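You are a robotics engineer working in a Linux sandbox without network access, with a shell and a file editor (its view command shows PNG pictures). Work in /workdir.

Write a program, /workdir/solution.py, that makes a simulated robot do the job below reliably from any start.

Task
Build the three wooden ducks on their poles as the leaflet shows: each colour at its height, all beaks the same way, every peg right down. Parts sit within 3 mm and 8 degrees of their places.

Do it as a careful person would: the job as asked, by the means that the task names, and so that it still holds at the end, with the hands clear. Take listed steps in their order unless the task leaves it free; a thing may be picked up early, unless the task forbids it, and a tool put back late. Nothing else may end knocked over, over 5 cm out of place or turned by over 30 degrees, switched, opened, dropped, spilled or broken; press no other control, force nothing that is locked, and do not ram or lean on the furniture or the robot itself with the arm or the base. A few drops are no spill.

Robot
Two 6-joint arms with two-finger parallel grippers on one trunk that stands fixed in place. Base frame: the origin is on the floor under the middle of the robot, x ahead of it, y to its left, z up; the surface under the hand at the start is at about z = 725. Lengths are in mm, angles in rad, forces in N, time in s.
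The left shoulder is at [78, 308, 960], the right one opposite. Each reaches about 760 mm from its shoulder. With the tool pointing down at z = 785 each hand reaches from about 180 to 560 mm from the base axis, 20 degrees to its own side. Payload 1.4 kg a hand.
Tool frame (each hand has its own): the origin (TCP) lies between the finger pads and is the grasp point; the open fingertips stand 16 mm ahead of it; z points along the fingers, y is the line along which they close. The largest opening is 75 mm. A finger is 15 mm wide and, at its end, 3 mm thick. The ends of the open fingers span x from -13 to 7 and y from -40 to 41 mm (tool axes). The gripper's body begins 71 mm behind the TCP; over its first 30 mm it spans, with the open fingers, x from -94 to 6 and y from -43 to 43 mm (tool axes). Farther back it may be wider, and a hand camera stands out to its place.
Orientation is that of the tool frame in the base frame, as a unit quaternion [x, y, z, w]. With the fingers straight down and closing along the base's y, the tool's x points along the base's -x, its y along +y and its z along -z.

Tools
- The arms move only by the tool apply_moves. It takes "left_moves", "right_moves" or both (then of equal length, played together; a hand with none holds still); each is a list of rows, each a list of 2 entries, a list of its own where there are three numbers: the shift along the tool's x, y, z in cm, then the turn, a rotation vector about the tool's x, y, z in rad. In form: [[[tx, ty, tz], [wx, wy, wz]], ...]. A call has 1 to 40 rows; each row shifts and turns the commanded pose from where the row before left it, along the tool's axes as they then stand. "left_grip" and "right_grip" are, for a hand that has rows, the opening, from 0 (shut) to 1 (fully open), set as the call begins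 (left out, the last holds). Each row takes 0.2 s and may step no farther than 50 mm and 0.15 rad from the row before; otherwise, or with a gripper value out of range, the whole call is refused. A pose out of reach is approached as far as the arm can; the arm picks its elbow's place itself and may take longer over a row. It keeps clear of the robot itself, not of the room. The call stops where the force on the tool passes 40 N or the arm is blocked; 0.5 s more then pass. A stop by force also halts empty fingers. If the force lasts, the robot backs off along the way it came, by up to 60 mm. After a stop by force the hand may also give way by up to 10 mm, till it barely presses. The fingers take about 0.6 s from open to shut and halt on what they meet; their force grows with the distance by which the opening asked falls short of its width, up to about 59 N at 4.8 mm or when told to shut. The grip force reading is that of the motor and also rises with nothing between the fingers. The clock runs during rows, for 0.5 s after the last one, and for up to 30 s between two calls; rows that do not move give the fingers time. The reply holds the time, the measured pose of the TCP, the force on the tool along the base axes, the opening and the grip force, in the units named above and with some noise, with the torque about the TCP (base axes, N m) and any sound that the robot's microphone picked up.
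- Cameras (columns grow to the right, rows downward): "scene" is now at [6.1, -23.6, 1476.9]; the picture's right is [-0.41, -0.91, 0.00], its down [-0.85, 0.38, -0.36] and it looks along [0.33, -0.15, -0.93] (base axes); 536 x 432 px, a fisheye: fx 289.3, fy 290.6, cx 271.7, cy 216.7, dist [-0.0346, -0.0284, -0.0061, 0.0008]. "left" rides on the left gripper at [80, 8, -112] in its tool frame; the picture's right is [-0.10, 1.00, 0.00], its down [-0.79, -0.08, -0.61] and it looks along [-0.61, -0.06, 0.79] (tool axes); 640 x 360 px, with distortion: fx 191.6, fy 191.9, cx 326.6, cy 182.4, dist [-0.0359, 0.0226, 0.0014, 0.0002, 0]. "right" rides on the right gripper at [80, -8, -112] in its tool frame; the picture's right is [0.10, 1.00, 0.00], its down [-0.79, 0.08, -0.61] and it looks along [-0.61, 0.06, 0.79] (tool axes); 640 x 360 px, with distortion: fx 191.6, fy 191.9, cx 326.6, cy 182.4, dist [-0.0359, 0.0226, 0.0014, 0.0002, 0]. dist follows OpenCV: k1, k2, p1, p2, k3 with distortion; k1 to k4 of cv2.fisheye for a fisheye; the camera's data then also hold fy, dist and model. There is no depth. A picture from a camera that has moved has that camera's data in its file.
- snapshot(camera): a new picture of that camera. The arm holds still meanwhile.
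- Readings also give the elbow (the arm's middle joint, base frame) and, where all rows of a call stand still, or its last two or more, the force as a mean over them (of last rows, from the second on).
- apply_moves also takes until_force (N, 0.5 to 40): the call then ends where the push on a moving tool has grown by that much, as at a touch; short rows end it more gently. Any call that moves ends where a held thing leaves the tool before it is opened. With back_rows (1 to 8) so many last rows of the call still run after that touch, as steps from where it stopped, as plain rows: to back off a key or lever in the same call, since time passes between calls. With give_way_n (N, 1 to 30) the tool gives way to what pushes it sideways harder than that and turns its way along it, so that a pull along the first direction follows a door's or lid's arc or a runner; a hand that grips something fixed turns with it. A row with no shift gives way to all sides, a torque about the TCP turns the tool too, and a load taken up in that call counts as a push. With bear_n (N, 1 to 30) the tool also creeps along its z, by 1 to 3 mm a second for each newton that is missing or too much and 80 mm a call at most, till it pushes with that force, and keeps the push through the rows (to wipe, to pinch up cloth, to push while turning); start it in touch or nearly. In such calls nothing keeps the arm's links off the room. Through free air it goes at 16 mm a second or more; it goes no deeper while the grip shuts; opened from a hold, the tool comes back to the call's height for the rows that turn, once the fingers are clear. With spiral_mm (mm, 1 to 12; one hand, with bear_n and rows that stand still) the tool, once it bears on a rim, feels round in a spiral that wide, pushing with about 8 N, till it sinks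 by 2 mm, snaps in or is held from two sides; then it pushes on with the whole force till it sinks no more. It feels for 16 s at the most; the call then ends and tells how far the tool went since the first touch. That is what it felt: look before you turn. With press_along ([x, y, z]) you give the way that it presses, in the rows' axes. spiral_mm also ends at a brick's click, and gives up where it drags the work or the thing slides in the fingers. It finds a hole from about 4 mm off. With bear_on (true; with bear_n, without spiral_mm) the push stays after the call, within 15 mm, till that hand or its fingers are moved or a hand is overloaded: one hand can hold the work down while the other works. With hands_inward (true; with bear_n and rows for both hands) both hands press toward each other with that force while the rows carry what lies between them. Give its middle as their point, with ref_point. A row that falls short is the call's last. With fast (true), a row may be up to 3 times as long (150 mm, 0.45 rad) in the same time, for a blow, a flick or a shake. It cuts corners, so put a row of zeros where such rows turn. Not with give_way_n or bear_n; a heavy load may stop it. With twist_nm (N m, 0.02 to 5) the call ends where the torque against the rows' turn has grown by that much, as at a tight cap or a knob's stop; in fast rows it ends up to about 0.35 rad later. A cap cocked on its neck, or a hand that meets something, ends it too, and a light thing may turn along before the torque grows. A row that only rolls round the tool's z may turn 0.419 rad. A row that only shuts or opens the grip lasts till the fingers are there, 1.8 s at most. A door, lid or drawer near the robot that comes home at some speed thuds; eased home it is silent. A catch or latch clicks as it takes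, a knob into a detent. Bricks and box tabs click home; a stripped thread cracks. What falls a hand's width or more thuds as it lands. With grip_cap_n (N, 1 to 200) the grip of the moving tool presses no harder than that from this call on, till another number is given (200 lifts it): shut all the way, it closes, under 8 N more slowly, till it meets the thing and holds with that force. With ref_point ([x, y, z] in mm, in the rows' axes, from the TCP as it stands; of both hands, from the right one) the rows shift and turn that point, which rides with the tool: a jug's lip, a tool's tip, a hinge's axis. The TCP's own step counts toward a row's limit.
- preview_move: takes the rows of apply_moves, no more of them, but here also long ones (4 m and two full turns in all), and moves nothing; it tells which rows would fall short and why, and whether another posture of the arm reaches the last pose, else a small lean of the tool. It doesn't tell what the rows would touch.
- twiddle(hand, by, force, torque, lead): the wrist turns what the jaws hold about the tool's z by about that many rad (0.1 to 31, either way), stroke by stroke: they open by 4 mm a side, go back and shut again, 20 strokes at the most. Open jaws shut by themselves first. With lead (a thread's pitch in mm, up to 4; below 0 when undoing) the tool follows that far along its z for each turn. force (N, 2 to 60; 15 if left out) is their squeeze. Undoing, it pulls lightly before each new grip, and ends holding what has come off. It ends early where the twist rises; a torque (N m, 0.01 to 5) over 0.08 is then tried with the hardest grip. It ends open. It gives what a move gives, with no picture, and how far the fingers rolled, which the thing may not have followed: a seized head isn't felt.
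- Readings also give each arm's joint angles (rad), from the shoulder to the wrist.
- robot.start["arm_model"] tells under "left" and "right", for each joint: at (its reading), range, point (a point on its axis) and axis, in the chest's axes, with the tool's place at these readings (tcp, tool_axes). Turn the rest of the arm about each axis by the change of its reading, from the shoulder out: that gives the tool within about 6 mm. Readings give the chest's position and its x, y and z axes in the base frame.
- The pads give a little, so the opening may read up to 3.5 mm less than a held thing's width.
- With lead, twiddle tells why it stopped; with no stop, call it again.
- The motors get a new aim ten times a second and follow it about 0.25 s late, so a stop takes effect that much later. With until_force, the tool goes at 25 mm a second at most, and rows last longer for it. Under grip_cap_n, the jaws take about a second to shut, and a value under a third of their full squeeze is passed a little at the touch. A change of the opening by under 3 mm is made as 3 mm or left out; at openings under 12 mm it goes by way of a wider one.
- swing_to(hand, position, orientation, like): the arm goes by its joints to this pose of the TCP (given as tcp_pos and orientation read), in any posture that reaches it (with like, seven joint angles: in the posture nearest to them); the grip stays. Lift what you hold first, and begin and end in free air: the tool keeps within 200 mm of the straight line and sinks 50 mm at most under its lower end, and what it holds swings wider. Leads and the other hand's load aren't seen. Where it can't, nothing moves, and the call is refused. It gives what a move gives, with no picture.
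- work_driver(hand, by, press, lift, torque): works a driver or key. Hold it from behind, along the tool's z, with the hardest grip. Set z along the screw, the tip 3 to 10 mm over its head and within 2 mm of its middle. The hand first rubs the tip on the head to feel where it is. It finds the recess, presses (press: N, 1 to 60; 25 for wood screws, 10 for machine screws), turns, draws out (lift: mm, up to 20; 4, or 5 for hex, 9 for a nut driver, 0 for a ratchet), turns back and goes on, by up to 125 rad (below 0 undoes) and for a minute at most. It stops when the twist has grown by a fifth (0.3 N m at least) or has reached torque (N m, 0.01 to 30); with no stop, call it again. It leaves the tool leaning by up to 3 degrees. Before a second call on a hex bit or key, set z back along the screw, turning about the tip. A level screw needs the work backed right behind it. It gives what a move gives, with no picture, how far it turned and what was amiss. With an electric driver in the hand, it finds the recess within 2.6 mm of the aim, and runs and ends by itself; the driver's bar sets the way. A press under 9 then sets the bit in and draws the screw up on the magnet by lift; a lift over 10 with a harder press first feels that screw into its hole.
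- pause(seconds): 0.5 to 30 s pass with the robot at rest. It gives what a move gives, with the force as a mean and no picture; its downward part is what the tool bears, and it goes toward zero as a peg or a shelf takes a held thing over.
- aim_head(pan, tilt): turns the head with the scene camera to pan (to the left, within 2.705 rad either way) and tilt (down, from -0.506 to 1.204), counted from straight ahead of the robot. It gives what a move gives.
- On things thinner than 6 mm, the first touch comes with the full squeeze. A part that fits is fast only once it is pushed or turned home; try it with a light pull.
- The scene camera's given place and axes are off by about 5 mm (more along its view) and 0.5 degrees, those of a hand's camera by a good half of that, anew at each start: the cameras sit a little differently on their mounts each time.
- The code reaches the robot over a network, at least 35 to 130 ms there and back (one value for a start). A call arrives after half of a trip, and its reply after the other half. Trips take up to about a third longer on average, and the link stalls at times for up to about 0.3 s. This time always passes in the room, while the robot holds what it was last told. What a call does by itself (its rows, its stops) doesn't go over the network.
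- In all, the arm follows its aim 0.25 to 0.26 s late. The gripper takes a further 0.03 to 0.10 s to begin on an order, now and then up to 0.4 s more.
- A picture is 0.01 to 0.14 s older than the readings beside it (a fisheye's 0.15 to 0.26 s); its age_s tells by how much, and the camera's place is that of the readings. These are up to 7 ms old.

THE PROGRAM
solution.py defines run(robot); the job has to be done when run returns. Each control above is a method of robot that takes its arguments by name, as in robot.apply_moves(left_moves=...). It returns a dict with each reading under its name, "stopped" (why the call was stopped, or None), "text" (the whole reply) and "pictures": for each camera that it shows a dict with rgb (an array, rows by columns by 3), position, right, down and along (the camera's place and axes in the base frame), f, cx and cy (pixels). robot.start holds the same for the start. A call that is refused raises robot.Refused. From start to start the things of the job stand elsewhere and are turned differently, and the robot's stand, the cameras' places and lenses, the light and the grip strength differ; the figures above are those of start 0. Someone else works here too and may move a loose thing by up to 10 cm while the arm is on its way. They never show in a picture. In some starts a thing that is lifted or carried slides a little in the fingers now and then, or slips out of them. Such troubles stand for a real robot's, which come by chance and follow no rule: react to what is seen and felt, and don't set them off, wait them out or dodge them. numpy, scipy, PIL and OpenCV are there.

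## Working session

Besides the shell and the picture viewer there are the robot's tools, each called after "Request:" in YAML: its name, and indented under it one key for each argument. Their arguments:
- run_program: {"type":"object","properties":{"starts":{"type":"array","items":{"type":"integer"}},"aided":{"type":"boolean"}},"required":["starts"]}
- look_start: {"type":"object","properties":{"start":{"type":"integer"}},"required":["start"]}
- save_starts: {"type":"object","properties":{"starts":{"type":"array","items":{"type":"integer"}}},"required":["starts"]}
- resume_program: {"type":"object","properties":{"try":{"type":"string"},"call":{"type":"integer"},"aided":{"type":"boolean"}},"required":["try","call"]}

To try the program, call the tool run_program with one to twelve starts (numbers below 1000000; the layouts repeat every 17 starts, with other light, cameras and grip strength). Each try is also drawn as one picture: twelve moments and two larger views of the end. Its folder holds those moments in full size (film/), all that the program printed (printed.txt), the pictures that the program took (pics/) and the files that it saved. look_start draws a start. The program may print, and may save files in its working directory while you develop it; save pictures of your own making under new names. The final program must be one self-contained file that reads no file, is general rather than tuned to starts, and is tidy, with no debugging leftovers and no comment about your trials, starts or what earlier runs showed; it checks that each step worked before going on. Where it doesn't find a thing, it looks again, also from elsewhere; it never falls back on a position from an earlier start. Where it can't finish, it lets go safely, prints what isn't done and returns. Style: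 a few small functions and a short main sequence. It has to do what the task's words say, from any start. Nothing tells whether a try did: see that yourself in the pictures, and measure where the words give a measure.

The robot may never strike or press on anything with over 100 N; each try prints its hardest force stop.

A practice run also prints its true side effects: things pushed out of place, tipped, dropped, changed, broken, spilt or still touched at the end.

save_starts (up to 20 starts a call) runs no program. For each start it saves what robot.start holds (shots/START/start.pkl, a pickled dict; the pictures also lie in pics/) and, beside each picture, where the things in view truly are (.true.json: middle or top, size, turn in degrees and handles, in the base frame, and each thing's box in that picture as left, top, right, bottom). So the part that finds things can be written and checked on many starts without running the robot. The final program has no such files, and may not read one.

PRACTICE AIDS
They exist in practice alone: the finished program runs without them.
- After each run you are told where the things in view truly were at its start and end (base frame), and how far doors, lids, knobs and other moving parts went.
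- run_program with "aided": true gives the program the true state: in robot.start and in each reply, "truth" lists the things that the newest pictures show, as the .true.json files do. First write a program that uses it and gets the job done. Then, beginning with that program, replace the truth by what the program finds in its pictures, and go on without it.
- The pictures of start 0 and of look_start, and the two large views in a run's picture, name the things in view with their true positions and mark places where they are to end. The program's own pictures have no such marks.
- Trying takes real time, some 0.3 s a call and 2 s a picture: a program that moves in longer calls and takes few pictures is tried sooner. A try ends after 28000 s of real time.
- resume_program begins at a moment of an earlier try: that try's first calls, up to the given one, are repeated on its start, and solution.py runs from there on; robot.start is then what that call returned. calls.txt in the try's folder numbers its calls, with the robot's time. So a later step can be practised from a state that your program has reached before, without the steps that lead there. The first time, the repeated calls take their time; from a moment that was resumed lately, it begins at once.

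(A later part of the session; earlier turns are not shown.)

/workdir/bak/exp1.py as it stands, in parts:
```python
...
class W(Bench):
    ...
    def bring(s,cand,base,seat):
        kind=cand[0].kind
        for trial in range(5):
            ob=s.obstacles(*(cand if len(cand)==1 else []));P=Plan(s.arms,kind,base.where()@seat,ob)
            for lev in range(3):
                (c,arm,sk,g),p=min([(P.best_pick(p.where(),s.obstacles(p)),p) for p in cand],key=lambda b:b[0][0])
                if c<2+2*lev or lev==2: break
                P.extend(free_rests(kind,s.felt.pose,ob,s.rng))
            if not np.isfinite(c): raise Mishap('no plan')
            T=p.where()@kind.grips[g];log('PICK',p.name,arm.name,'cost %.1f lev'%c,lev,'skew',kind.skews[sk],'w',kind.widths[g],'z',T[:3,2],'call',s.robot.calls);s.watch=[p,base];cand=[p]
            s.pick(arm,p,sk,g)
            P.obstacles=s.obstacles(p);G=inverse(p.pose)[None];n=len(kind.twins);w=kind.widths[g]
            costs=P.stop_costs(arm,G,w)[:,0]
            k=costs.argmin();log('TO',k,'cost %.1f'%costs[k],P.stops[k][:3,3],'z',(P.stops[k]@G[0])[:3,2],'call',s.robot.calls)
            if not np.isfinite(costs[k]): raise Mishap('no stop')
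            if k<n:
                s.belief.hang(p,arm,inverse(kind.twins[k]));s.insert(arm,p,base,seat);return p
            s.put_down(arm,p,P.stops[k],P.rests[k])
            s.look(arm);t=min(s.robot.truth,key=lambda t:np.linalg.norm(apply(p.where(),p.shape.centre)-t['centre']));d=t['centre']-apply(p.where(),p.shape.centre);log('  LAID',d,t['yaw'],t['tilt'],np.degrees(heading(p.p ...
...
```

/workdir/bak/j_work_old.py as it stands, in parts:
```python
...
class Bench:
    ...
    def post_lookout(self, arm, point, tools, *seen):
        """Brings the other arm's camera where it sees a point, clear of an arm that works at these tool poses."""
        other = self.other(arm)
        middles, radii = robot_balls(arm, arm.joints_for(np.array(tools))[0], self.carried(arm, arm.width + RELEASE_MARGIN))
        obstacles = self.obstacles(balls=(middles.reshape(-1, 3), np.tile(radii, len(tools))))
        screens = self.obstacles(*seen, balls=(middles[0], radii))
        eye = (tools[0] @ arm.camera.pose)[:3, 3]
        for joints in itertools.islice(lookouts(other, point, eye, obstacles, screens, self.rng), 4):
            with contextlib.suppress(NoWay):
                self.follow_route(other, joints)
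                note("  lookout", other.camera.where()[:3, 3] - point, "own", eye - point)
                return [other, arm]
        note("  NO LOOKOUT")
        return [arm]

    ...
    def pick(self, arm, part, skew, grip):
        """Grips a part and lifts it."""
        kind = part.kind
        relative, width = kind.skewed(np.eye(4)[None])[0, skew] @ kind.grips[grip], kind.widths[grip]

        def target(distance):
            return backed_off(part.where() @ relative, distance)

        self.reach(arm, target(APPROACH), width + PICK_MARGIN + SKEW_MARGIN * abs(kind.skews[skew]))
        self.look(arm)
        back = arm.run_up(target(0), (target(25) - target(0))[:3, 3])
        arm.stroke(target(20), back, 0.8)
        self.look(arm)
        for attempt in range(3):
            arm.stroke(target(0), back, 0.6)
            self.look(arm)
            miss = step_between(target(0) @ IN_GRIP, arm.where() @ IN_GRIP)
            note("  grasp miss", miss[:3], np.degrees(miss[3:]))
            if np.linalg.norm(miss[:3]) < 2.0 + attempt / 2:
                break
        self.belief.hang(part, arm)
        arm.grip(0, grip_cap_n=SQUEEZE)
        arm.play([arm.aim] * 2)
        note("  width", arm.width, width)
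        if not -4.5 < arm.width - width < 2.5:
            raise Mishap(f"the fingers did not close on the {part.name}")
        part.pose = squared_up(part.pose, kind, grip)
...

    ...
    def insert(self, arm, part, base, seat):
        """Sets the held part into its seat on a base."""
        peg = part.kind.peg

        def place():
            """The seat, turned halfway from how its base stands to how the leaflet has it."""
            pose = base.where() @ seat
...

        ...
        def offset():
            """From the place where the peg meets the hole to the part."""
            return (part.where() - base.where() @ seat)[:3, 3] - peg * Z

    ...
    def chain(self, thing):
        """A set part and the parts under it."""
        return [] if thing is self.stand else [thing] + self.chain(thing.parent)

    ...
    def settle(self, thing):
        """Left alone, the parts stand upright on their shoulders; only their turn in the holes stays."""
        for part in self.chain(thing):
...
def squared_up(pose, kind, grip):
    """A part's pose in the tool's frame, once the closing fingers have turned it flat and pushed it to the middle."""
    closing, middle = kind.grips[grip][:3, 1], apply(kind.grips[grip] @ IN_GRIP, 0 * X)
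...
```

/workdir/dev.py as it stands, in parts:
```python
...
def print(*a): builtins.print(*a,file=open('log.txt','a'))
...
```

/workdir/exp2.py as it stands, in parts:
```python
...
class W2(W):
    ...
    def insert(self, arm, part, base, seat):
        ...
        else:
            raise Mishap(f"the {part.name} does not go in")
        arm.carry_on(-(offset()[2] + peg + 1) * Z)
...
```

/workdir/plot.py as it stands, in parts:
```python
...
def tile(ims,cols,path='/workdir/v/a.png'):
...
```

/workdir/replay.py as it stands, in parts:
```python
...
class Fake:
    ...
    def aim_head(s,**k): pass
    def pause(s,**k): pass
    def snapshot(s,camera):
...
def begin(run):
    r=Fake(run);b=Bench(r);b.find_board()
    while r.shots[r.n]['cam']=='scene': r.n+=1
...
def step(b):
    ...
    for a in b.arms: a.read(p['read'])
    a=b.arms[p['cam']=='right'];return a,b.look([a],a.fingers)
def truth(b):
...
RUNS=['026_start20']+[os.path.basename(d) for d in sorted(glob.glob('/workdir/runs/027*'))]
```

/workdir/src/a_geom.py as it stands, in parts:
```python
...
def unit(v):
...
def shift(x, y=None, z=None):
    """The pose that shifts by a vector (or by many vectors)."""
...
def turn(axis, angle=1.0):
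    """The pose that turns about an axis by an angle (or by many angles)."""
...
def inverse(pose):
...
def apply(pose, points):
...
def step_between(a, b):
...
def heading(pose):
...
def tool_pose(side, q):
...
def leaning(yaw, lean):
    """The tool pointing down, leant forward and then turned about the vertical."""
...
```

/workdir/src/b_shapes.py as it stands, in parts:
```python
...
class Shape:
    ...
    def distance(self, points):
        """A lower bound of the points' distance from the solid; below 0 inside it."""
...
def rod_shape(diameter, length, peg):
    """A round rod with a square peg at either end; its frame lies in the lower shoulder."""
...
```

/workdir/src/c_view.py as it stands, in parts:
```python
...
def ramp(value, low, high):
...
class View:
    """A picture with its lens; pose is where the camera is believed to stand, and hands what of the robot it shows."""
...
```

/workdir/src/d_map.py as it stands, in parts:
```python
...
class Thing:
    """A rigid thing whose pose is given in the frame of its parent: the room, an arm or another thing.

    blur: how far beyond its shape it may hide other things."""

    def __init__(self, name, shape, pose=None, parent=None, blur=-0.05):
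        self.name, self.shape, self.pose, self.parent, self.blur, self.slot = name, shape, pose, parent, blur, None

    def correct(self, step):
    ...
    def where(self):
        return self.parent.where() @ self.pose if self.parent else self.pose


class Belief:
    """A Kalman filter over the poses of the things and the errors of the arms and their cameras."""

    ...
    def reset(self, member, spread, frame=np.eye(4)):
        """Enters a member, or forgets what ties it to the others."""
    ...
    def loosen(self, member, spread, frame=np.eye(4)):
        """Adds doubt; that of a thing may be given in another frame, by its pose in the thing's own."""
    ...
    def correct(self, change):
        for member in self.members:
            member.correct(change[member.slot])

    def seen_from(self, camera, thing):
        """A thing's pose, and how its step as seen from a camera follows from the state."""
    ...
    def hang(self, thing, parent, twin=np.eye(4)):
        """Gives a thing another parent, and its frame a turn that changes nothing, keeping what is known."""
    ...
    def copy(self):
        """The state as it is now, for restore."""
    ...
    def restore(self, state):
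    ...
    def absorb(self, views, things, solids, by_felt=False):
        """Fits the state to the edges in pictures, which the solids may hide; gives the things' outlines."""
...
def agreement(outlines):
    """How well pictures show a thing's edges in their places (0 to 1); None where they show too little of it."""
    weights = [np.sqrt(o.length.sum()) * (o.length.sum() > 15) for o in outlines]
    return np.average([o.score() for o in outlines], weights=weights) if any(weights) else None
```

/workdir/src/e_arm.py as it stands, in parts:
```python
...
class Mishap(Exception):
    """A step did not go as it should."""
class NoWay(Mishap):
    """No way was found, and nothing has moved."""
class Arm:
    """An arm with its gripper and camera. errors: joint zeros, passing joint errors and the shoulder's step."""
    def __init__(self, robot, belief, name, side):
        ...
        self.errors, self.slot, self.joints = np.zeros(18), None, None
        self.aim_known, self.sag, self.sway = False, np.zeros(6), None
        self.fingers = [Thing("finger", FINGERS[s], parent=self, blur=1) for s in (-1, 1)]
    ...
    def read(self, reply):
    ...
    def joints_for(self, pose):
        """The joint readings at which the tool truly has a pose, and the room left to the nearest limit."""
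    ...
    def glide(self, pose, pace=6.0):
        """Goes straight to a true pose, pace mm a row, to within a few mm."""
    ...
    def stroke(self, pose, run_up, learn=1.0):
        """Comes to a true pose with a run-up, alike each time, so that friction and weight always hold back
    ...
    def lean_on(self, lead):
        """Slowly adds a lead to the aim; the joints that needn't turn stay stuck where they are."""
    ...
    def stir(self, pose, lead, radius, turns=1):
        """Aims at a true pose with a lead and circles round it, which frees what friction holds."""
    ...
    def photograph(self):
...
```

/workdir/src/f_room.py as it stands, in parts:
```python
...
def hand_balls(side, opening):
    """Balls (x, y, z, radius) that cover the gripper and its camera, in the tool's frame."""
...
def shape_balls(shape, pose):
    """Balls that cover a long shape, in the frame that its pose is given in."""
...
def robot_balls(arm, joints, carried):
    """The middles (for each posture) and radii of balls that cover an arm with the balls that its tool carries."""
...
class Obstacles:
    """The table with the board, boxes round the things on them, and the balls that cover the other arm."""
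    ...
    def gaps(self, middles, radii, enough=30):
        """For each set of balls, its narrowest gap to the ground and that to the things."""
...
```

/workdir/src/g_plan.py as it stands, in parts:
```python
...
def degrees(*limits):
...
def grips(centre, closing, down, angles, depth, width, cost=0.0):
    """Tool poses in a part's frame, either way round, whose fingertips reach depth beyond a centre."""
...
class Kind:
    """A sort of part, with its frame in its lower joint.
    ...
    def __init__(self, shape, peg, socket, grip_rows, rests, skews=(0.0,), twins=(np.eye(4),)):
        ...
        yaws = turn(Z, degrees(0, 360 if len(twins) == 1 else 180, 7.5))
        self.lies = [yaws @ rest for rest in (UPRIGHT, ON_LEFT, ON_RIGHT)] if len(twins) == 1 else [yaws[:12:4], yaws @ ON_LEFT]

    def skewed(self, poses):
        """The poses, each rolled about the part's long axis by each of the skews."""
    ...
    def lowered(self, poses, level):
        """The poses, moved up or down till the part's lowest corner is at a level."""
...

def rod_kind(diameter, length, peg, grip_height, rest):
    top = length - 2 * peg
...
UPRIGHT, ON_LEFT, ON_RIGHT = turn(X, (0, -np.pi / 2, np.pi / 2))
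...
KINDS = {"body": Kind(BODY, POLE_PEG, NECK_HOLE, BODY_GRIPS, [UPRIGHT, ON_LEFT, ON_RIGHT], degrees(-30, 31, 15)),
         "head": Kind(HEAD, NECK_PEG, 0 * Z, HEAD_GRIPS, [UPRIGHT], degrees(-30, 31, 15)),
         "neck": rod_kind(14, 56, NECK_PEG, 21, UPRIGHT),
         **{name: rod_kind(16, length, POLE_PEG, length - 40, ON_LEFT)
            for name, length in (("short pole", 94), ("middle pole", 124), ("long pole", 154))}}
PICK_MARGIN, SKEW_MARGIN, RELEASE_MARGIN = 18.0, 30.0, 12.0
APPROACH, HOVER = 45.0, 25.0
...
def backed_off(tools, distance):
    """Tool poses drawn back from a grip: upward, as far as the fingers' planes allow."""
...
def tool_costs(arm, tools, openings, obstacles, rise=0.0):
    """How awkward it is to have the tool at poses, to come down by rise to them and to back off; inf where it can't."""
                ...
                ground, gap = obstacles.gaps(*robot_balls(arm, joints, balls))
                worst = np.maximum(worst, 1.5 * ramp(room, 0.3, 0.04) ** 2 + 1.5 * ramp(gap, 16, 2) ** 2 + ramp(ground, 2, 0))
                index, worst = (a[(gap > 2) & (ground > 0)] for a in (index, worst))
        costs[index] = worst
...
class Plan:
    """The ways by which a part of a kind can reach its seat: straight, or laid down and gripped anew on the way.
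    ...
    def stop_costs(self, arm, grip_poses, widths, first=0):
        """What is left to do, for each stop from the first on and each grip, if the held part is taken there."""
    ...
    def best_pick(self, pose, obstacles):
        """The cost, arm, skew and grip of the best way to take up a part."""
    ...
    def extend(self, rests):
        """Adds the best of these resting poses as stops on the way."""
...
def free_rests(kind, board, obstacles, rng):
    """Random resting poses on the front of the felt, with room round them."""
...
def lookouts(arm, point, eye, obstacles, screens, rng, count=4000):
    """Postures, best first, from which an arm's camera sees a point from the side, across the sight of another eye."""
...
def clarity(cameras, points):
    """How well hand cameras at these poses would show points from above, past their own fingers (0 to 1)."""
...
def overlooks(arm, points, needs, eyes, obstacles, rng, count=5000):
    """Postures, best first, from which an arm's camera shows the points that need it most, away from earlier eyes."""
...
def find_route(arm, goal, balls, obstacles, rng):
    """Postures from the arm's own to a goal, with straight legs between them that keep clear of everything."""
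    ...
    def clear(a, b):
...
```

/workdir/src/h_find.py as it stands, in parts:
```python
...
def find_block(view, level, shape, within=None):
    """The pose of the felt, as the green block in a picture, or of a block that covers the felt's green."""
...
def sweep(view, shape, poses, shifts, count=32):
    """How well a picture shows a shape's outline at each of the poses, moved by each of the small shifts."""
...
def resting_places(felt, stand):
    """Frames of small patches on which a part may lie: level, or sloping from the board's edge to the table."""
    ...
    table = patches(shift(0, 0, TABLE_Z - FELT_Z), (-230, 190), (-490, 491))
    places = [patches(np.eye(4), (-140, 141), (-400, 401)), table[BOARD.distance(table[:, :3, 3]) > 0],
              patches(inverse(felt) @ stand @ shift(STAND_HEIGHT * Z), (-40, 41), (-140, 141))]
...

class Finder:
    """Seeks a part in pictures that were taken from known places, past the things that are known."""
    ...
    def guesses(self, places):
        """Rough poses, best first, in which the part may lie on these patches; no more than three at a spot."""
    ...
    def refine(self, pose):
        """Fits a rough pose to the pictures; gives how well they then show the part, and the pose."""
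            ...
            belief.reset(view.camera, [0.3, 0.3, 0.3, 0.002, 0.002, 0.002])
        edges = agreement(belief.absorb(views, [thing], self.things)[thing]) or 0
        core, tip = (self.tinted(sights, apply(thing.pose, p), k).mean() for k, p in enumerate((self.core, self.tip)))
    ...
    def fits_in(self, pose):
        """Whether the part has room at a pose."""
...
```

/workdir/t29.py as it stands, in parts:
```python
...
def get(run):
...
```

View /workdir/v/a.png

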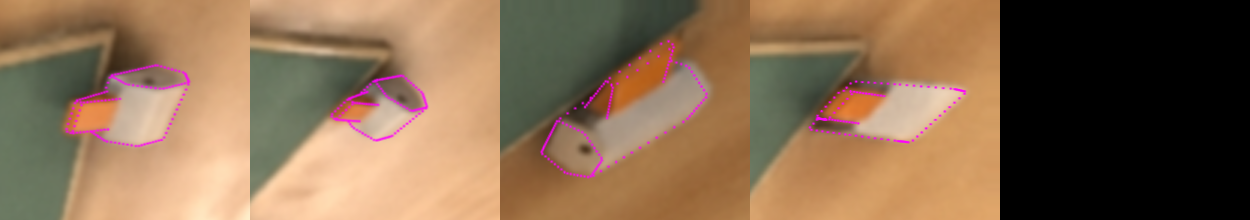

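```bash
cd /workdir; cp -r src bak/src2; python3 - <<'E'
s=open('src/h_find.py').read()
s=s.replace("table[BOARD.distance(table[:, :3, 3]) > 0]","table[(abs(table[:, :2, 3]) > BOARD.high[:2] - 10).any(1)]")
s=s.replace('''class Finder:''','''def best_nearby(views, shape, pose, pivot):
    """The pose that the pictures show best among those turned about a pivot's z and shifted across it."""
    angles, steps = degrees(-50, 51, 2), np.arange(-12, 12.1, 1.5)
    poses, shifts = pivot @ turn(Z, angles) @ inverse(pivot) @ pose, box(steps, steps, [0]) @ pivot[:3, :3].T
    scores = sum(sweep(view, shape, poses, shifts, 64) for view in views)
    scores -= 0.03 * abs(angles[:, None]) + 0.002 * np.linalg.norm(shifts, axis=1)
    best = np.unravel_index(scores.argmax(), scores.shape)
    return shift(shifts[best[1]]) @ poses[best[0]]


class Finder:''')
s=s.replace("edges = agreement(belief.absorb(views, [thing], self.things)[thing]) or 0","edges = np.nan_to_num(agreement(belief.absorb(views, [thing], self.things)[thing]))")
open('src/h_find.py','w').write(s)

s=open('src/d_map.py').read()
s=s.replace("None where they show too little of it","nan where they show too little of it").replace("if any(weights) else None","if any(weights) else np.nan")
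s=s.replace('''    blur: how far beyond its shape it may hide other things."""''','''    blur: how far beyond its shape it may hide other things; misses: how often in a row it was not seen in its place."""''')
s=s.replace("""        self.name, self.shape, self.pose, self.parent, self.blur, self.slot = name, shape, pose, parent, blur, None
""","""        self.name, self.shape, self.pose, self.parent, self.blur = name, shape, pose, parent, blur
        self.slot, self.misses = None, 0
""")
s=s.replace('''        return self.parent.where() @ self.pose if self.parent else self.pose
''','''        return self.parent.where() @ self.pose if self.parent else self.pose

    def middle(self):
        return apply(self.where(), self.shape.centre)
''')
s=s.replace("""        for member in self.members:
            member.correct(change[member.slot])""","""        for member in self.members:
            if member.pose is not None:
                member.correct(change[member.slot])""")
open('src/d_map.py','w').write(s)

s=open('src/g_plan.py').read()
a=s.index("def rod_kind(");b=s.index("UPRIGHT, ON_LEFT")
s=s[:a]+'''def rod_kind(diameter, length, peg, heights):
    """A rod is best gripped low, from the side, and so that its top stays clear of the palm."""
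    top = length - 2 * peg
    flips, rows = (np.eye(4), shift(0, 0, top) @ turn(X, np.pi)), []
    for height, lean, depth in itertools.product(heights, np.radians((-50, -35, 15, 25, 35, 45, 55, 65, 75)), (7, 1.5)):
        grip = shift(0, 0, height) @ leaning(0, lean) @ shift(0, 0, depth - FINGERTIP)
        if PALM.distance(apply(inverse(grip), (top + peg) * Z)) > 12:
            cost = min(abs(lean - 0.8), 1) + (7 - depth) / 20 + (height - heights[0]) / 40
            rows += [(flip @ yaw @ grip, diameter, cost) for flip in flips for yaw in turn(Z, degrees(0, 360, 15))]
    twins = [flip @ quarter for flip in flips for quarter in turn(Z, degrees(0, 360, 90))]
    return Kind(rod_shape(diameter, length, peg), peg, top * Z, rows, [ON_LEFT], twins=twins)


'''+s[b:]
a=s.index('         "neck": rod_kind');b=s.index("PICK_MARGIN, SKEW")
s=s[:a]+'''         "neck": rod_kind(14, 56, NECK_PEG, [21]),
         "short pole": rod_kind(16, 94, POLE_PEG, [54]),
         "middle pole": rod_kind(16, 124, POLE_PEG, [56, 84]),
         "long pole": rod_kind(16, 154, POLE_PEG, [68, 90, 114])}
'''+s[b:]
s=s.replace("1.5 * ramp(gap, 16, 2) ** 2","2 * ramp(gap, 22, 3) ** 2").replace("(gap > 2) & (ground > 0)","(gap > 3) & (ground > 0)")
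open('src/g_plan.py','w').write(s)
E
cat > src/i_bench.py <<'E'

# ---------------------------------------------------------------- the robot at its bench

DUCKS = (("red", "short pole", STAND_HOLES[2]), ("blue", "middle pole", STAND_HOLES[0]), ("yellow", "long pole", STAND_HOLES[1]))
GROUND = box(np.arange(-195, 126, 30), np.arange(-450, 451, 30), [10])
IN_GRIP = shift(0, 0, FINGERTIP - 6)
SEEN, MISSED, DOUBTED = 0.55, 0.25, 2


def note(*words):
    pass


class Part(Thing):
    """A part of the kit; it has no pose while it is lost, and a seat once it is set."""

    def __init__(self, sort, tint):
        super().__init__(f"{tint} body" if sort == "body" else sort, KINDS[sort].shape)
        self.kind, self.tints, self.seat = KINDS[sort], (tint, "orange" if sort == "head" else tint), None

    def depth_bias(self, camera):
        return 0.04 if self.parent and self.parent is camera.parent else 0.008


class Bench:
    """The robot's two arms and all that it knows about the things before it."""

    def __init__(self, robot):
        self.robot, self.belief, self.rng = robot, Belief(), np.random.default_rng(0)
        self.arms = [Arm(robot, self.belief, "left", 1), Arm(robot, self.belief, "right", -1)]
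        self.felt, self.stand, self.views = Thing("felt", FELT), Thing("stand", STAND), []
        self.racks = [Thing("rack", RACK, shift(place), self.felt) for place in RACKS_ON_BOARD]
        self.behind, self.clutter = (Thing("room", shape, np.eye(4), self.felt) for shape in (BEHIND, CLUTTER))
        self.parts = ([Part(pole, "wood") for _, pole, _ in DUCKS[::-1]] + [Part("body", tint) for tint, _, _ in DUCKS]
                      + [Part("head", "white") for _ in DUCKS] + [Part("neck", "wood") for _ in DUCKS])

    def things(self):
        """What stands on the board or near it, as far as its place is known."""
        return [self.stand] + self.racks + [part for part in self.parts if part.pose is not None]

    def lost(self):
        return [part for part in self.parts if part.pose is None]

    def on(self, parent):
        """The parts that an arm holds, or that are set on a thing."""
        return [part for part in self.parts if part.parent is parent]

    def obstacles(self, *without, balls=None, wary=False):
        things = [t for t in self.things() if t not in without and t.parent not in self.arms]
        return Obstacles(self.felt.where(), things + [self.behind] + [self.clutter] * wary, balls)

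    def hands(self):
        return [thing for arm in self.arms for thing in arm.fingers + [arm.palm]]

    def other(self, arm):
        return self.arms[arm is self.arms[0]]

    def carried(self, arm, opening=0):
        """Balls, in the tool's frame, that cover a hand and what it holds."""
        return np.vstack([hand_balls(arm.side, max(arm.width, opening))] + [shape_balls(p.shape, p.pose) for p in self.on(arm)])

    def travel(self, arm, joints, opening=None):
        """Takes an arm to a posture by a clear way, and the other arm out of the way first."""
        self.park(self.other(arm))
        self.follow_route(arm, joints, opening)

    def park(self, arm):
        if abs(arm.joints - arm.parking).max() > 0.2:
            self.follow_route(arm, arm.parking)

    def follow_route(self, arm, joints, opening=None):
        other = self.other(arm)
        obstacles = self.obstacles(balls=robot_balls(other, other.joints, self.carried(other)), wary=len(self.lost()) > 8)
        route = find_route(arm, joints, self.carried(arm, opening or 0), obstacles, self.rng)
        arm.play([q for q in route for _ in range(2)], opening)
        arm.sag, arm.sway = np.zeros(6), None
        self.allow_slip(arm)

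    def reach(self, arm, pose, opening=None):
        self.travel(arm, arm.joints_for(pose)[0], opening)

    def allow_slip(self, arm, share=1.0):
        for part in self.on(arm):
            self.belief.loosen(part, share * np.array([0.4, 0.05, 0.4, 0.002, 0.02, 0.002]), inverse(part.pose) @ IN_GRIP)

    def fit(self, extra, coarse=False):
        """Fits what is known to the newest pictures; tells how well they then show each thing."""
        fixed, solids = [self.felt, self.stand] + self.racks, self.things() + self.hands()
        links = [self.belief.seen_from(view.camera, self.felt)[1][3:] for view in self.views]
        if coarse or max(np.diag(link @ self.belief.cov @ link.T).max() for link in links) > 0.006 ** 2:
            self.belief.absorb(self.views, fixed, solids, by_felt=True)
        outlines = self.belief.absorb(self.views, [self.felt] + self.things() + list(extra), solids)
        return {thing: agreement(seen) for thing, seen in outlines.items()}

    def second_guess(self, thing, before):
        """Goes back to an earlier state and allows for a greater error in a thing that fits badly."""
        if thing is self.felt:
            self.belief.restore(before)
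            for view in self.views:
                self.belief.loosen(view.camera.parent, np.r_[[0.008] * 6, [0] * 6, [3] * 3, [0.004] * 3])
        elif thing is self.stand or thing.seat is not None:
            self.belief.restore(before)
            self.belief.loosen(thing, [4, 4, 0, 0, 0, 0.03] if thing is self.stand else [0.5, 0.5, 3, 0.03, 0.03, 0.05])
        else:
            pivot = thing.parent.where() @ IN_GRIP @ turn(X, np.pi / 2) if thing.parent else shift(thing.middle())
            pose = best_nearby(self.views, thing.shape, thing.where(), pivot)
            moved = thing.pose @ inverse(thing.where()) @ pose
            self.belief.restore(before)
            thing.pose = moved
            self.belief.loosen(thing, [1, 1, 0.5, 0.02, 0.02, 0.03], inverse(pose) @ pivot)

    def look(self, arms, *watched, extra=()):
        """Takes a picture with each of these arms, learns from them and tells how well they show each thing."""
        self.views = [arm.photograph() for arm in arms]
        self.belief.loosen(self.stand, [0.1, 0.1, 0, 0, 0, 0.0007])
        before = self.belief.copy()
        scores = self.fit(extra)
        for thing in (self.felt, self.stand, *watched):
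            if scores[thing] < 0.68:
                kept = self.belief.copy()
                self.second_guess(thing, before)
                start, again = self.belief.copy(), self.fit(extra, thing in (self.felt, self.stand))
                note("      again", thing.name, "%.2f -> %.2f" % (scores[thing], again[thing]))
                if again[thing] > max(scores[thing] + 0.1, 0.4) and np.nansum([again[t] - scores[t] for t in scores]) > 0:
                    before, scores = start, again
                else:
                    self.belief.restore(kept)
        for view in self.views:
            view.pose, view.hands = view.camera.where(), [(t.shape, t.where(), t.blur) for t in self.hands()]
        for thing in self.things():
            near = min(np.linalg.norm(thing.middle() - view.pose[:3, 3]) for view in self.views) < 350
            thing.misses = 0 if scores[thing] > SEEN else thing.misses + (near and scores[thing] < MISSED)
        return scores

    def survey(self, points, *watched):
        """Looks down on points of the room, from a new side each time; gives the pictures."""
        views, seen, count = [], np.zeros(len(points)), 2 + len(points) // 30
        left = round(count * np.mean(points[:, 1] > 0))
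        for arm in self.arms[:1] * left + self.arms[1:] * (count - left):
            needs = np.exp(-seen) * (1 + 3 * ramp(arm.side * points[:, 1], -50, 50))
            postures = overlooks(arm, points, needs, [v.pose[:3, 3] for v in views], self.obstacles(wary=True), self.rng)
            for joints in itertools.islice(postures, 4):
                with contextlib.suppress(NoWay):
                    self.travel(arm, joints, None if self.on(arm) else 75)
                    self.look([arm], *watched, extra=[] if self.on(arm) else arm.fingers)
                    views += self.views
                    blockers = [(t.shape, t.where(), 0) for t in self.things() if t not in watched]
                    seen += clarity(views[-1].pose, points) * views[-1].clear(points, blockers)
                    break
        return views

    def find_stand(self):
        """Finds the stand with the head's camera, and the felt too if it is not known yet."""
        for pan, tilt in ((0, 1.1), (0.25, 1.0), (-0.25, 1.0), (0, 0.85)):
            self.robot.aim_head(pan=pan, tilt=tilt)
            self.robot.pause(seconds=0.5)
            view, belief = View(self.robot.snapshot(camera="scene")["pictures"]["scene"]), Belief()
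            view.camera, felt = Thing("camera", None, view.pose), Thing("felt", FELT, find_block(view, FELT_Z, FELT))
            stand = Thing("stand", STAND, None if felt.pose is None else find_block(view, FELT_Z + 15, STAND, felt.pose))
            if stand.pose is not None:
                belief.reset(felt, [8, 8, 0, 0, 0, 0.03])
                belief.reset(stand, [8, 8, 0, 0, 0, 0.05])
                belief.absorb([view], [felt, stand], [stand], by_felt=True)
                if self.felt.pose is None:
                    self.felt.pose = felt.pose
                    self.belief.reset(self.felt, [1, 1, 0, 0, 0, 0.003])
                self.stand.pose, self.stand.misses = self.felt.pose @ inverse(felt.pose) @ stand.pose, 0
                self.belief.reset(self.stand, [4, 4, 0, 0, 0, 0.02])
                return
        raise Mishap("the board with the stand was not found")

    def seek(self, views, least):
        """Seeks the lost parts in pictures; gives the spots where one may lie that shows less clearly than least."""
        places, spots = resting_places(self.felt.where(), self.stand.where()), []
        holes = [rack.where() @ shift(0, y, RACK_HEIGHT) for rack in self.racks for y in RACK_HOLES]
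        for name, alike in itertools.groupby(self.lost(), lambda part: part.name):
            alike = list(alike)
            finder = Finder(views, self.felt.where(), self.things(), alike[0])
            found = [finder.refine(pose) for pose in holes if "pole" in name]
            if not any(score > 0.7 for score, _ in found):
                found += [finder.refine(pose) for pose in itertools.islice(finder.guesses(places), 9 * len(alike) + 3)]
            found.sort(key=lambda row: -row[0])
            for part in alike:
                found = [row for row in found if finder.fits_in(row[1])]
                if found and found[0][0] > least:
                    part.pose, part.misses = found[0][1], 0
                    self.belief.reset(part, [1, 1, 0.7, 0.02, 0.02, 0.04], shift(part.shape.centre))
                    finder.things.append(part)
                    note("  found", name, "%.2f" % found[0][0], part.middle(), part.pose[2, 2])
            spots += [apply(pose, alike[0].shape.centre) for score, pose in found[:3] if score > 0.3 and alike[-1].pose is None]
        return np.array(spots).reshape(-1, 3)

    def lose(self, part):
        """Forgets where a part is, and all that is set on it."""
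        for above in self.on(part):
            self.lose(above)
        note("  LOST", part.name)
        self.last_seen.append(part.middle())
        part.pose = part.parent = part.seat = None

    def check(self, things):
        """Looks at things again, and gives up those that are not where they should be."""
        for thing in things:
            thing.misses = DOUBTED
        for thing in things:
            for _ in range(2):
                if thing.misses >= DOUBTED and thing.pose is not None:
                    self.survey(thing.middle()[None], thing)
                if thing is self.stand and thing.misses >= DOUBTED:
                    for arm in self.arms:
                        self.park(arm)
                    self.find_stand()
                    self.survey(thing.middle()[None])
                    break
                if thing.misses > DOUBTED + 1:
                    break
            if thing.misses >= DOUBTED and thing.pose is not None and thing is not self.stand:
                self.lose(thing)

    def find_parts(self):
        """Makes sure of the things in doubt, then seeks the lost parts: near where they were, then all over the bench."""
        self.check([t for t in self.things() if t.misses >= DOUBTED and t not in self.racks and t.parent not in self.arms])
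        ground, views = apply(self.felt.where(), GROUND), []
        points = ground[cdist(ground[:, :2], np.array(self.last_seen)[:, :2]).min(1) < 130] if self.last_seen else ground
        for least in (0.58, 0.45, 0.58, 0.45, 0.42):
            if self.lost():
                views += self.survey(points if len(points) else ground)
                spots = self.seek(views, least)
                points = spots if least > 0.5 else ground
        self.last_seen = []
E
sed -i 's/self.felt, self.stand, self.views = Thing("felt", FELT), Thing("stand", STAND), \[\]/self.felt, self.stand, self.views, self.last_seen = Thing("felt", FELT), Thing("stand", STAND), [], []/' src/i_bench.py
cat > src/j_work.py <<'E'

# ---------------------------------------------------------------- handling the parts

SQUEEZE, PRESS = 55, 1.2


def squared_up(pose, kind, grip):
    """A part's pose in the tool's frame, once the closing fingers have turned it flat and pushed it to the middle."""
    closing, middle = kind.grips[grip][:3, 1], apply(kind.grips[grip] @ IN_GRIP, 0 * X)
    if len(kind.twins) > 1:
        closing, middle = unit(pose[1, :3] * (1, 1, 0)), middle * Z
    middle_now = apply(pose, middle)
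    squaring = Rotation.align_vectors([Y], [pose[:3, :3] @ closing])[0].as_rotvec()
    return shift(middle_now * (1, 0, 1)) @ turn(squaring) @ shift(-middle_now) @ pose


def strays(planned, pose, distance, angle):
    step = step_between(planned, pose)
    return np.linalg.norm(step[:3]) > distance or np.linalg.norm(step[3:]) > angle


class Builder(Bench):
    """Takes up the parts, lays them down and sets them."""

    def pick(self, arm, part, skew, grip):
        """Grips a part and lifts it."""
        kind, planned = part.kind, part.middle()
        relative, width = kind.skewed(np.eye(4)[None])[0, skew] @ kind.grips[grip], kind.widths[grip]
        if len(kind.twins) > 1:
            fixed = shift(-planned) @ part.where() @ relative

        def target(distance):
            """Round parts are gripped the same way however they turn out to be rolled."""
            if len(kind.twins) == 1:
                return backed_off(part.where() @ relative, distance)
            swing = Rotation.align_vectors([part.where()[:3, 2]], [(fixed @ inverse(relative))[:3, 2]])[0].as_rotvec()
            return backed_off(shift(part.middle()) @ turn(swing) @ fixed, distance)

        def look():
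            if self.look([arm], part)[part] < MISSED:
                part.misses = DOUBTED
                raise Mishap(f"the {part.name} is not where it was")
            if strays(goal, target(0), 6, 0.2):
                raise Mishap(f"the {part.name} has moved")

        goal = target(0)
        self.reach(arm, target(APPROACH), width + PICK_MARGIN + SKEW_MARGIN * abs(kind.skews[skew]))
        look()
        back = arm.run_up(target(0), (target(25) - target(0))[:3, 3])
        arm.stroke(target(20), back, 0.8)
        look()
        for attempt in range(3):
            arm.stroke(target(0), back, 0.6)
            look()
            miss = step_between(target(0) @ IN_GRIP, arm.where() @ IN_GRIP)
            note("  grasp miss", miss[:3], np.degrees(miss[3:]))
            if np.linalg.norm(miss[:3]) < 2.0 + attempt / 2:
                break
        arm.grip(0, grip_cap_n=SQUEEZE)
        arm.play([arm.aim] * 2)
        note("  width", arm.width, width)
        if not -4.5 < arm.width - width < 2.5:
            part.misses = DOUBTED
            arm.grip(width + PICK_MARGIN)
            raise Mishap(f"the fingers did not close on the {part.name}")
        self.belief.hang(part, arm)
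        part.pose, part.seat, arm.hold = squared_up(part.pose, kind, grip), None, arm.width
        self.belief.loosen(part, np.array([0.6, 0.3, 0.6, 0.012, 0.03, 0.012]) * (1 + 6 * abs(kind.skews[skew])),
                           inverse(part.pose) @ IN_GRIP)
        self.belief.loosen(part, [0, 0, 0, 0, 0, 0.04 * (len(kind.twins) > 1)])
        self.look([arm], part)
        lifted = backed_off(arm.where(), APPROACH)
        arm.glide(shift(0, 0, 18) @ arm.where())
        arm.glide(lifted)

    def put_down(self, arm, part, stop, rest):
        """Lays the held part down at a stop, from which it comes to lie in a resting pose."""
        goal = stop @ inverse(part.pose)
        self.reach(arm, backed_off(goal, APPROACH))
        self.look([arm], part)
        tool = stop @ inverse(part.pose)
        if strays(goal, tool, 6, 0.15):
            raise Mishap(f"the {part.name} has slid in the fingers")
        arm.stroke(shift(0, 0, 12) @ tool, arm.run_up(tool, 20 * Z), 0.8)
        self.look([arm], part)
        arm.glide(shift(0, 0, FELT_Z - 2 - apply(part.where(), part.shape.corners)[:, 2].min()) @ arm.where(), 3)
        self.look([arm], part)
        note("  lowest", apply(part.where(), part.shape.corners)[:, 2].min())
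        part.pose, part.parent = shift((part.where() - stop)[:3, 3] * (1, 1, 0)) @ rest, None
        self.belief.reset(part, [3, 3, 1, 0.03, 0.03, 0.05], shift(part.shape.centre))
        self.let_go(arm)
        part.misses = DOUBTED

    def lay_aside(self, arm, part):
        """Lays the held part down wherever there is room."""
        kind, obstacles = part.kind, self.obstacles()
        rests = np.vstack([free_rests(kind, self.felt.where(), obstacles, self.rng) for _ in range(5)])
        stops = kind.lowered(kind.skewed(rests), FELT_Z + 2)
        costs = tool_costs(arm, stops @ inverse(part.pose), arm.width + 3, obstacles) + abs(kind.skews)
        if not np.isfinite(costs.min()):
            raise NoWay(f"there is no place to lay the {part.name} down")
        best = np.unravel_index(costs.argmin(), costs.shape)
        self.put_down(arm, part, stops[best], rests[best[0]])

    def let_go(self, arm):
        arm.grip(arm.width + RELEASE_MARGIN)
        arm.glide(backed_off(arm.where(), APPROACH))

    def post_lookout(self, arm, point, tools, base):
        """Brings the other arm's camera where it sees a point, clear of an arm that works at these tool poses."""
        other = self.other(arm)
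        middles, radii = robot_balls(arm, arm.joints_for(np.array(tools))[0], self.carried(arm, arm.width + RELEASE_MARGIN))
        obstacles = self.obstacles(balls=(middles.reshape(-1, 3), np.tile(radii, len(tools))))
        screens = self.obstacles(base, balls=(middles[0], radii))
        eye = (tools[0] @ arm.camera.pose)[:3, 3]
        for joints in itertools.islice(lookouts(other, point, eye, obstacles, screens, self.rng), 4):
            with contextlib.suppress(NoWay):
                self.follow_route(other, joints, 75)
                note("  lookout", other.camera.where()[:3, 3] - point, "own", eye - point)
                return [other, arm]
        note("  NO LOOKOUT")
        return [arm]

    def insert(self, arm, part, base, seat):
        """Sets the held part into its seat on a base."""
        peg = part.kind.peg

        def place():
            """The seat, turned halfway from how its base stands to how the leaflet has it."""
            pose = base.where() @ seat
            return pose @ turn(step_between(pose, self.stand.where() @ turn(Z, np.pi / 2))[3:] / 2)

        def target(gap):
            return shift(0, 0, peg + gap) @ place() @ inverse(part.pose)

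        def offset():
            """From the place where the peg meets the hole to the part."""
            return (part.where() - base.where() @ seat)[:3, 3] - peg * Z

        def twist():
            return np.degrees(step_between(base.where() @ seat, part.where())[3:])

        def landing():
            """How far from where it should the peg would land."""
            return np.linalg.norm(offset() + offset()[2] * slant - search)

        def look():
            scores = self.look(eyes, part, *self.chain(base))
            if scores[part] < 0.4 or scores[base] < MISSED:
                base.misses, part.misses = DOUBTED * (scores[base] < MISSED), part.misses + 1
                raise Mishap(f"the {part.name} or its seat is not where it should be")
            if strays(goal, target(0), 10, 0.17):
                raise Mishap(f"the {part.name} has slid in the fingers, or its seat has moved")

        goal = target(0)
        self.reach(arm, target(HOVER))
        eyes = self.post_lookout(arm, place()[:3, 3], [target(3), target(-peg), target(45), backed_off(target(-peg), APPROACH)], base)
        look()
        give, drift = arm.give(apply(part.where(), 0 * X))
        slant, run_up = drift / -drift[2], give * 14 / drift[2]
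        note("  drift", drift)
        arm.stroke(shift(-12 * slant) @ target(0), run_up)
        look()
        for attempt in range(8):
            search = self.rng.normal(0, 0.25 * max(attempt - 1, 0), 3) * (1, 1, 0)
            self.settle(base)
            for k in range(8):
                arm.stroke(shift(search - 3.5 * slant) @ target(0), run_up, 0.6 if attempt + k < 2 else 0.35)
                if landing() < 0.7 + 0.1 * k and offset()[2] > 0.5:
                    look()
                    if landing() < 0.8 + 0.1 * k:
                        break
            note("  hover", k, offset(), offset() + offset()[2] * slant, twist())
            arm.lean_on(give * (PRESS + offset()[2] / -drift[2]))
            note("    lean", offset())
            for radius in (2, 3, 3):
                if offset()[2] < -3.5:
                    break
                arm.stir(shift(search) @ target(0), give * PRESS, radius)
                note("    stir", offset())
            self.shake(arm, base)
            look()
            note("    seen", offset(), twist())
            for _ in range(2):
                if offset()[2] > -2.5 or np.linalg.norm(offset()[:2]) > 2.5:
                    break
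                arm.stir(shift(0, 0, -peg - offset()[2]) @ arm.where(), give * PRESS, 1.5, 2)
                note("  pressed", offset())
                arm.stir(arm.where(), give * 0.2, 1)
                self.shake(arm, base)
                look()
                note("  seat", offset(), twist(), arm.force)
                if offset()[2] < -0.65 * peg and np.linalg.norm(offset()[:2]) < 2.5:
                    return self.leave(arm, part, base, seat, eyes)
        raise Mishap(f"the {part.name} does not go in")

    def leave(self, arm, part, base, seat, eyes):
        """Lets a part go in its seat and sees that it stays there, right down."""
        self.belief.hang(part, base)
        part.seat = seat
        self.settle(part)
        self.belief.loosen(part, [0, 0, 2, 0, 0, 0.03])
        self.let_go(arm)
        score = self.look(eyes, part)[part]
        note("  after %.2f" % score, step_between(seat, part.pose) * (1, 1, 1, 57, 57, 57))
        if not score > SEEN or strays(seat, part.pose, 1.5, 0.15):
            part.misses = DOUBTED
        self.settle(part)

    def chain(self, thing):
        """A set part and the parts under it."""
        return [] if thing is self.stand else [thing] + self.chain(thing.parent)

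    def shake(self, arm, base):
        """Allows for what a push does to the grip, the joints under it and the stand."""
        self.allow_slip(arm)
        for part in self.chain(base):
            self.belief.loosen(part, [0.15, 0.15, 0.1, 0.015, 0.015, 0.02])
        self.belief.loosen(self.stand, [0.4, 0.4, 0, 0, 0, 0.004])

    def settle(self, thing):
        """Left alone, the parts stand upright on their shoulders; only their turn in the holes stays."""
        for part in self.chain(thing):
            part.pose = part.seat @ turn(Z, np.clip(heading(inverse(part.seat) @ part.pose), -0.07, 0.07))
            self.belief.reset(part, [0.2, 0.2, 0.2, 0.003, 0.003, 0.02])

    def open_seats(self):
        """The seats that are free, in the leaflet's order: the name of the part, its base and the seat on that."""
        seats = []
        for tint, pole, y in DUCKS:
            base, seat = self.stand, shift(0, y, STAND_HEIGHT) @ turn(Z, np.pi / 2)
            for level, name in enumerate((pole, f"{tint} body", "neck", "head")):
                above = [part for part in self.on(base) if part.name == name]
                if not above:
                    seats.append((level, name, base, seat))
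                    break
                base, seat = above[0], above[0].kind.socket
        return [row[1:] for row in sorted(seats, key=lambda row: row[0])]

    def take_up(self, plan, parts):
        """Picks the one of these parts that is the easiest to bring to the plan's seat."""
        for level in range(4):
            (cost, *how), part = min(((plan.best_pick(p.where(), self.obstacles(p)), p) for p in parts), key=lambda row: row[0][0])
            if cost < 2.5 + 1.5 * level or (level > 1 and np.isfinite(cost)):
                arm, skew, grip = how
                note("PICK", part.name, arm.name, "cost %.1f level %d skew %.2f" % (cost, level, part.kind.skews[skew]),
                     "at", part.kind.grips[grip][:3, 3], "z", (part.where() @ part.kind.grips[grip])[:3, 2], "call", self.robot.calls)
                self.pick(arm, part, skew, grip)
                return part
            plan.extend(free_rests(plan.kind, self.felt.where(), plan.obstacles, self.rng))
        raise NoWay(f"the {parts[0].name} cannot be brought to its place")

    def bring(self, name, base, seat):
        """Takes a part of this name one stage on: to its seat, or to a place where it can be gripped better."""
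        parts = [p for p in self.parts if p.name == name and p.pose is not None and p.seat is None]
        held = [part for arm in self.arms for part in self.on(arm)]
        if held and (held[0] not in parts or held[0].misses >= DOUBTED):
            return self.lay_aside(held[0].parent, held[0])
        if not parts:
            raise Mishap(f"no {name} was found")
        plan = Plan(self.arms, parts[0].kind, base.where() @ seat, self.obstacles(*parts[:len(parts) == 1]))
        part = held[0] if held else self.take_up(plan, parts)
        arm, plan.obstacles = part.parent, self.obstacles()
        for level in range(4):
            costs = plan.stop_costs(arm, inverse(part.pose)[None], arm.width + 1)[:, 0]
            if np.isfinite(costs.min()):
                break
            plan.extend(free_rests(plan.kind, self.felt.where(), plan.obstacles, self.rng))
        else:
            return self.lay_aside(arm, part)
        best = costs.argmin()
        note("TO", best, "cost %.1f" % costs[best], plan.stops[best][:3, 3], "z", (plan.stops[best] @ inverse(part.pose))[:3, 2], "call", self.robot.calls)
        if plan.rests[best] is not None:
            return self.put_down(arm, part, plan.stops[best], plan.rests[best])
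        self.belief.hang(part, arm, inverse(part.kind.twins[best]))
        self.insert(arm, part, base, seat)

    def recover(self):
        """After a mishap: notes what has left the fingers, and lifts the hands clear."""
        self.robot.pause(seconds=0.5)
        for arm in self.arms:
            if not arm.aim_known:
                arm.swing(arm.joints_for(shift(0, 0, 15) @ arm.where())[0])
            for part in self.on(arm):
                if arm.width < arm.hold - 5:
                    self.lose(part)
                    arm.grip(40)
            if self.felt.pose is not None and min(self.obstacles().gaps(*robot_balls(arm, arm.joints, self.carried(arm)))) < 20:
                arm.glide(shift(0, 0, 30) @ arm.where() if self.on(arm) else backed_off(arm.where(), 30))
        for part in self.parts:
            if part.seat is not None:
                self.settle(part)

    def build(self):
        """Works on till every seat is filled and every part has been seen in it."""
        if self.felt.pose is None:
            self.find_stand()
        while True:
            self.find_parts()
            if not self.open_seats():
                self.check([part for part in self.parts if part.seat is not None])
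                if not self.open_seats():
                    return
            else:
                self.bring(*self.open_seats()[0])


def run(robot):
    builder = Builder(robot)
    for arm in builder.arms:
        arm.swing(arm.joints)
        arm.play([arm.parking])
    for _ in range(MOST_MISHAPS):
        try:
            builder.build()
            break
        except Mishap as mishap:
            print(mishap)
            note("MISHAP", mishap, "call", robot.calls)
            builder.recover()
    for arm in builder.arms:
        builder.park(arm)
    for name, _, _ in builder.open_seats():
        print(f"Not done: the {name} and what goes on it")


MOST_MISHAPS = 8
E
python3 - <<'E'
s=open('/workdir/src/e_arm.py').read()
s=s.replace("self.aim_known, self.sag, self.sway = False, np.zeros(6), None","self.aim_known, self.sag, self.sway, self.hold = False, np.zeros(6), None, 0")
open('/workdir/src/e_arm.py','w').write(s)
E
cat > dry.py <<'E'
# planner feasibility without a robot
from t29 import *
import lib
class Stub:
    calls=0
def dry(run):
    _,d=get(run);b=Builder(Fake(run));b.robot=Stub;b.felt.pose=d['felt'];b.stand.pose=d['stand'];out=[]
    for t in d['truth']:
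        n=t['name'].replace('duck ','');p=[p for p in b.lost() if p.name==n][0];c=t['centre'].copy()
        R=turn(Z,np.radians(t['yaw']+180))@(ON_LEFT if t['tilt']>80 else UPRIGHT)
        if 5<t['tilt']<80:
            r=apply(inverse(d['felt']),c);o=Y*np.sign(r[1]) if abs(r[1])-410>abs(r[0])-145 else X*np.sign(r[0]);R=turn(np.cross(Z,o),np.radians(t['tilt']))@R
        p.pose=shift(c)@R@shift(-p.shape.centre)
        low=apply(p.pose,p.shape.corners)[:,2].min()
        if low<725: p.pose=shift(0,0,725-low)@p.pose
    def play(a,path,opening=None,**k):
        a.joints=a.aim=np.array(path[-1]);a.pose=tool_pose(a.side,a.joints)
        if opening: a.width=opening
    Arm.play=play
    for a in b.arms: a.play([a.parking])
    def pick(arm,part,skew,grip):
        k=part.kind;T=part.where()@k.skewed(np.eye(4)[None])[0,skew]@k.grips[grip]
        b.reach(arm,backed_off(T,APPROACH),k.widths[grip]+PICK_MARGIN);part.parent=arm;part.pose=inverse(k.grips[grip]);arm.width=k.widths[grip]-1
    def put(arm,part,stop,rest):
        b.reach(arm,backed_off(stop@inverse(part.pose),APPROACH));part.parent=None;part.pose=rest
    def ins(arm,part,base,seat):
        T=lambda g:shift(0,0,part.kind.peg+g)@base.where()@seat@inverse(part.pose);peg=part.kind.peg
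        gap=b.obstacles(base).gaps(*robot_balls(arm,arm.joints_for(T(-peg))[0],hand_balls(arm.side,arm.width)))[1]
        b.reach(arm,T(HOVER));e=b.post_lookout(arm,(base.where()@seat)[:3,3],[T(3),T(-peg),T(45),backed_off(T(-peg),APPROACH)],base)
        out.append('g%d'%gap*int(gap<15)+('' if len(e)>1 else ' NOLOOK'));arm.play([arm.joints_for(backed_off(T(-peg),APPROACH))[0]]);part.parent=base;part.pose=part.seat=seat
    b.pick,b.put_down,b.insert=pick,put,ins
    b.belief.hang=lambda p,a,tw: setattr(p,'pose',p.pose@tw)
    def nt(*w):
        if w[0]=='PICK': out.append(' '+w[1][0]+w[1].split()[-1][0]+w[2][0].upper()+w[3].split()[1]+('h%d'%min(w[5][2],KINDS[w[1]].socket[2,3]-w[5][2]) if 0 and 'pole' in w[1] else ''))
    lib.note=nt;t0=time.time();fails=0
    while b.open_seats() and fails<3 and len(out)<80:
        try: b.bring(*b.open_seats()[0])
        except Mishap as e: out.append(' !!'+str(e));fails+=1
    print(run[-2:],'%ds'%(time.time()-t0),''.join(out),flush=True)
for k in sys.argv[1:]: dry(RUNS[int(k)])
E
sed -i 's/b.find_board()/b.find_stand()/; s/b.look(\[a\],a.fingers)/b.look([a],extra=a.fingers)/' replay.py
export OMP_NUM_THREADS=1 OPENBLAS_NUM_THREADS=1; time (timeout 550 python3 dry.py 0 1 2 3 4 5 6 > v/o1.txt & timeout 550 python3 dry.py 7 8 9 10 11 12 > v/o2.txt; wait); cat v/o1.txt v/o2.txt
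```

```text
Traceback (most recent call last):
  File "/workdir/dry.py", line 2, in <module>
    from t29 import *
  File "/workdir/t29.py", line 1, in <module>
    from replay import *
  File "/workdir/replay.py", line 1, in <module>
    import lib
  File "/workdir/lib.py", line 3, in <module>
    for f in sorted(glob.glob('/workdir/src/*.py')): exec(compile(open(f).read(),f,'exec'))
                                                          ~~~~~~~^^^^^^^^^^^^^^^^^^^^^^^^^
  File "/workdir/src/g_plan.py", line 54
    UPRIGHT, ON_LEFT, ON_RIGHT)] if len(twins) == 1 else [yaws[:12:4], yaws @ ON_LEFT]
                              ^
SyntaxError: unmatched ')'
Traceback (most recent call last):
  File "/workdir/dry.py", line 2, in <module>
    from t29 import *
  File "/workdir/t29.py", line 1, in <module>
    from replay import *
  File "/workdir/replay.py", line 1, in <module>
    import lib
  File "/workdir/lib.py", line 3, in <module>
    for f in sorted(glob.glob('/workdir/src/*.py')): exec(compile(open(f).read(),f,'exec'))
                                                          ~~~~~~~^^^^^^^^^^^^^^^^^^^^^^^^^
  File "/workdir/src/g_plan.py", line 54
    UPRIGHT, ON_LEFT, ON_RIGHT)] if len(twins) == 1 else [yaws[:12:4], yaws @ ON_LEFT]
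                              ^
SyntaxError: unmatched ')'

real	0m1.004s
user	0m1.364s
sys	0m0.199s
```

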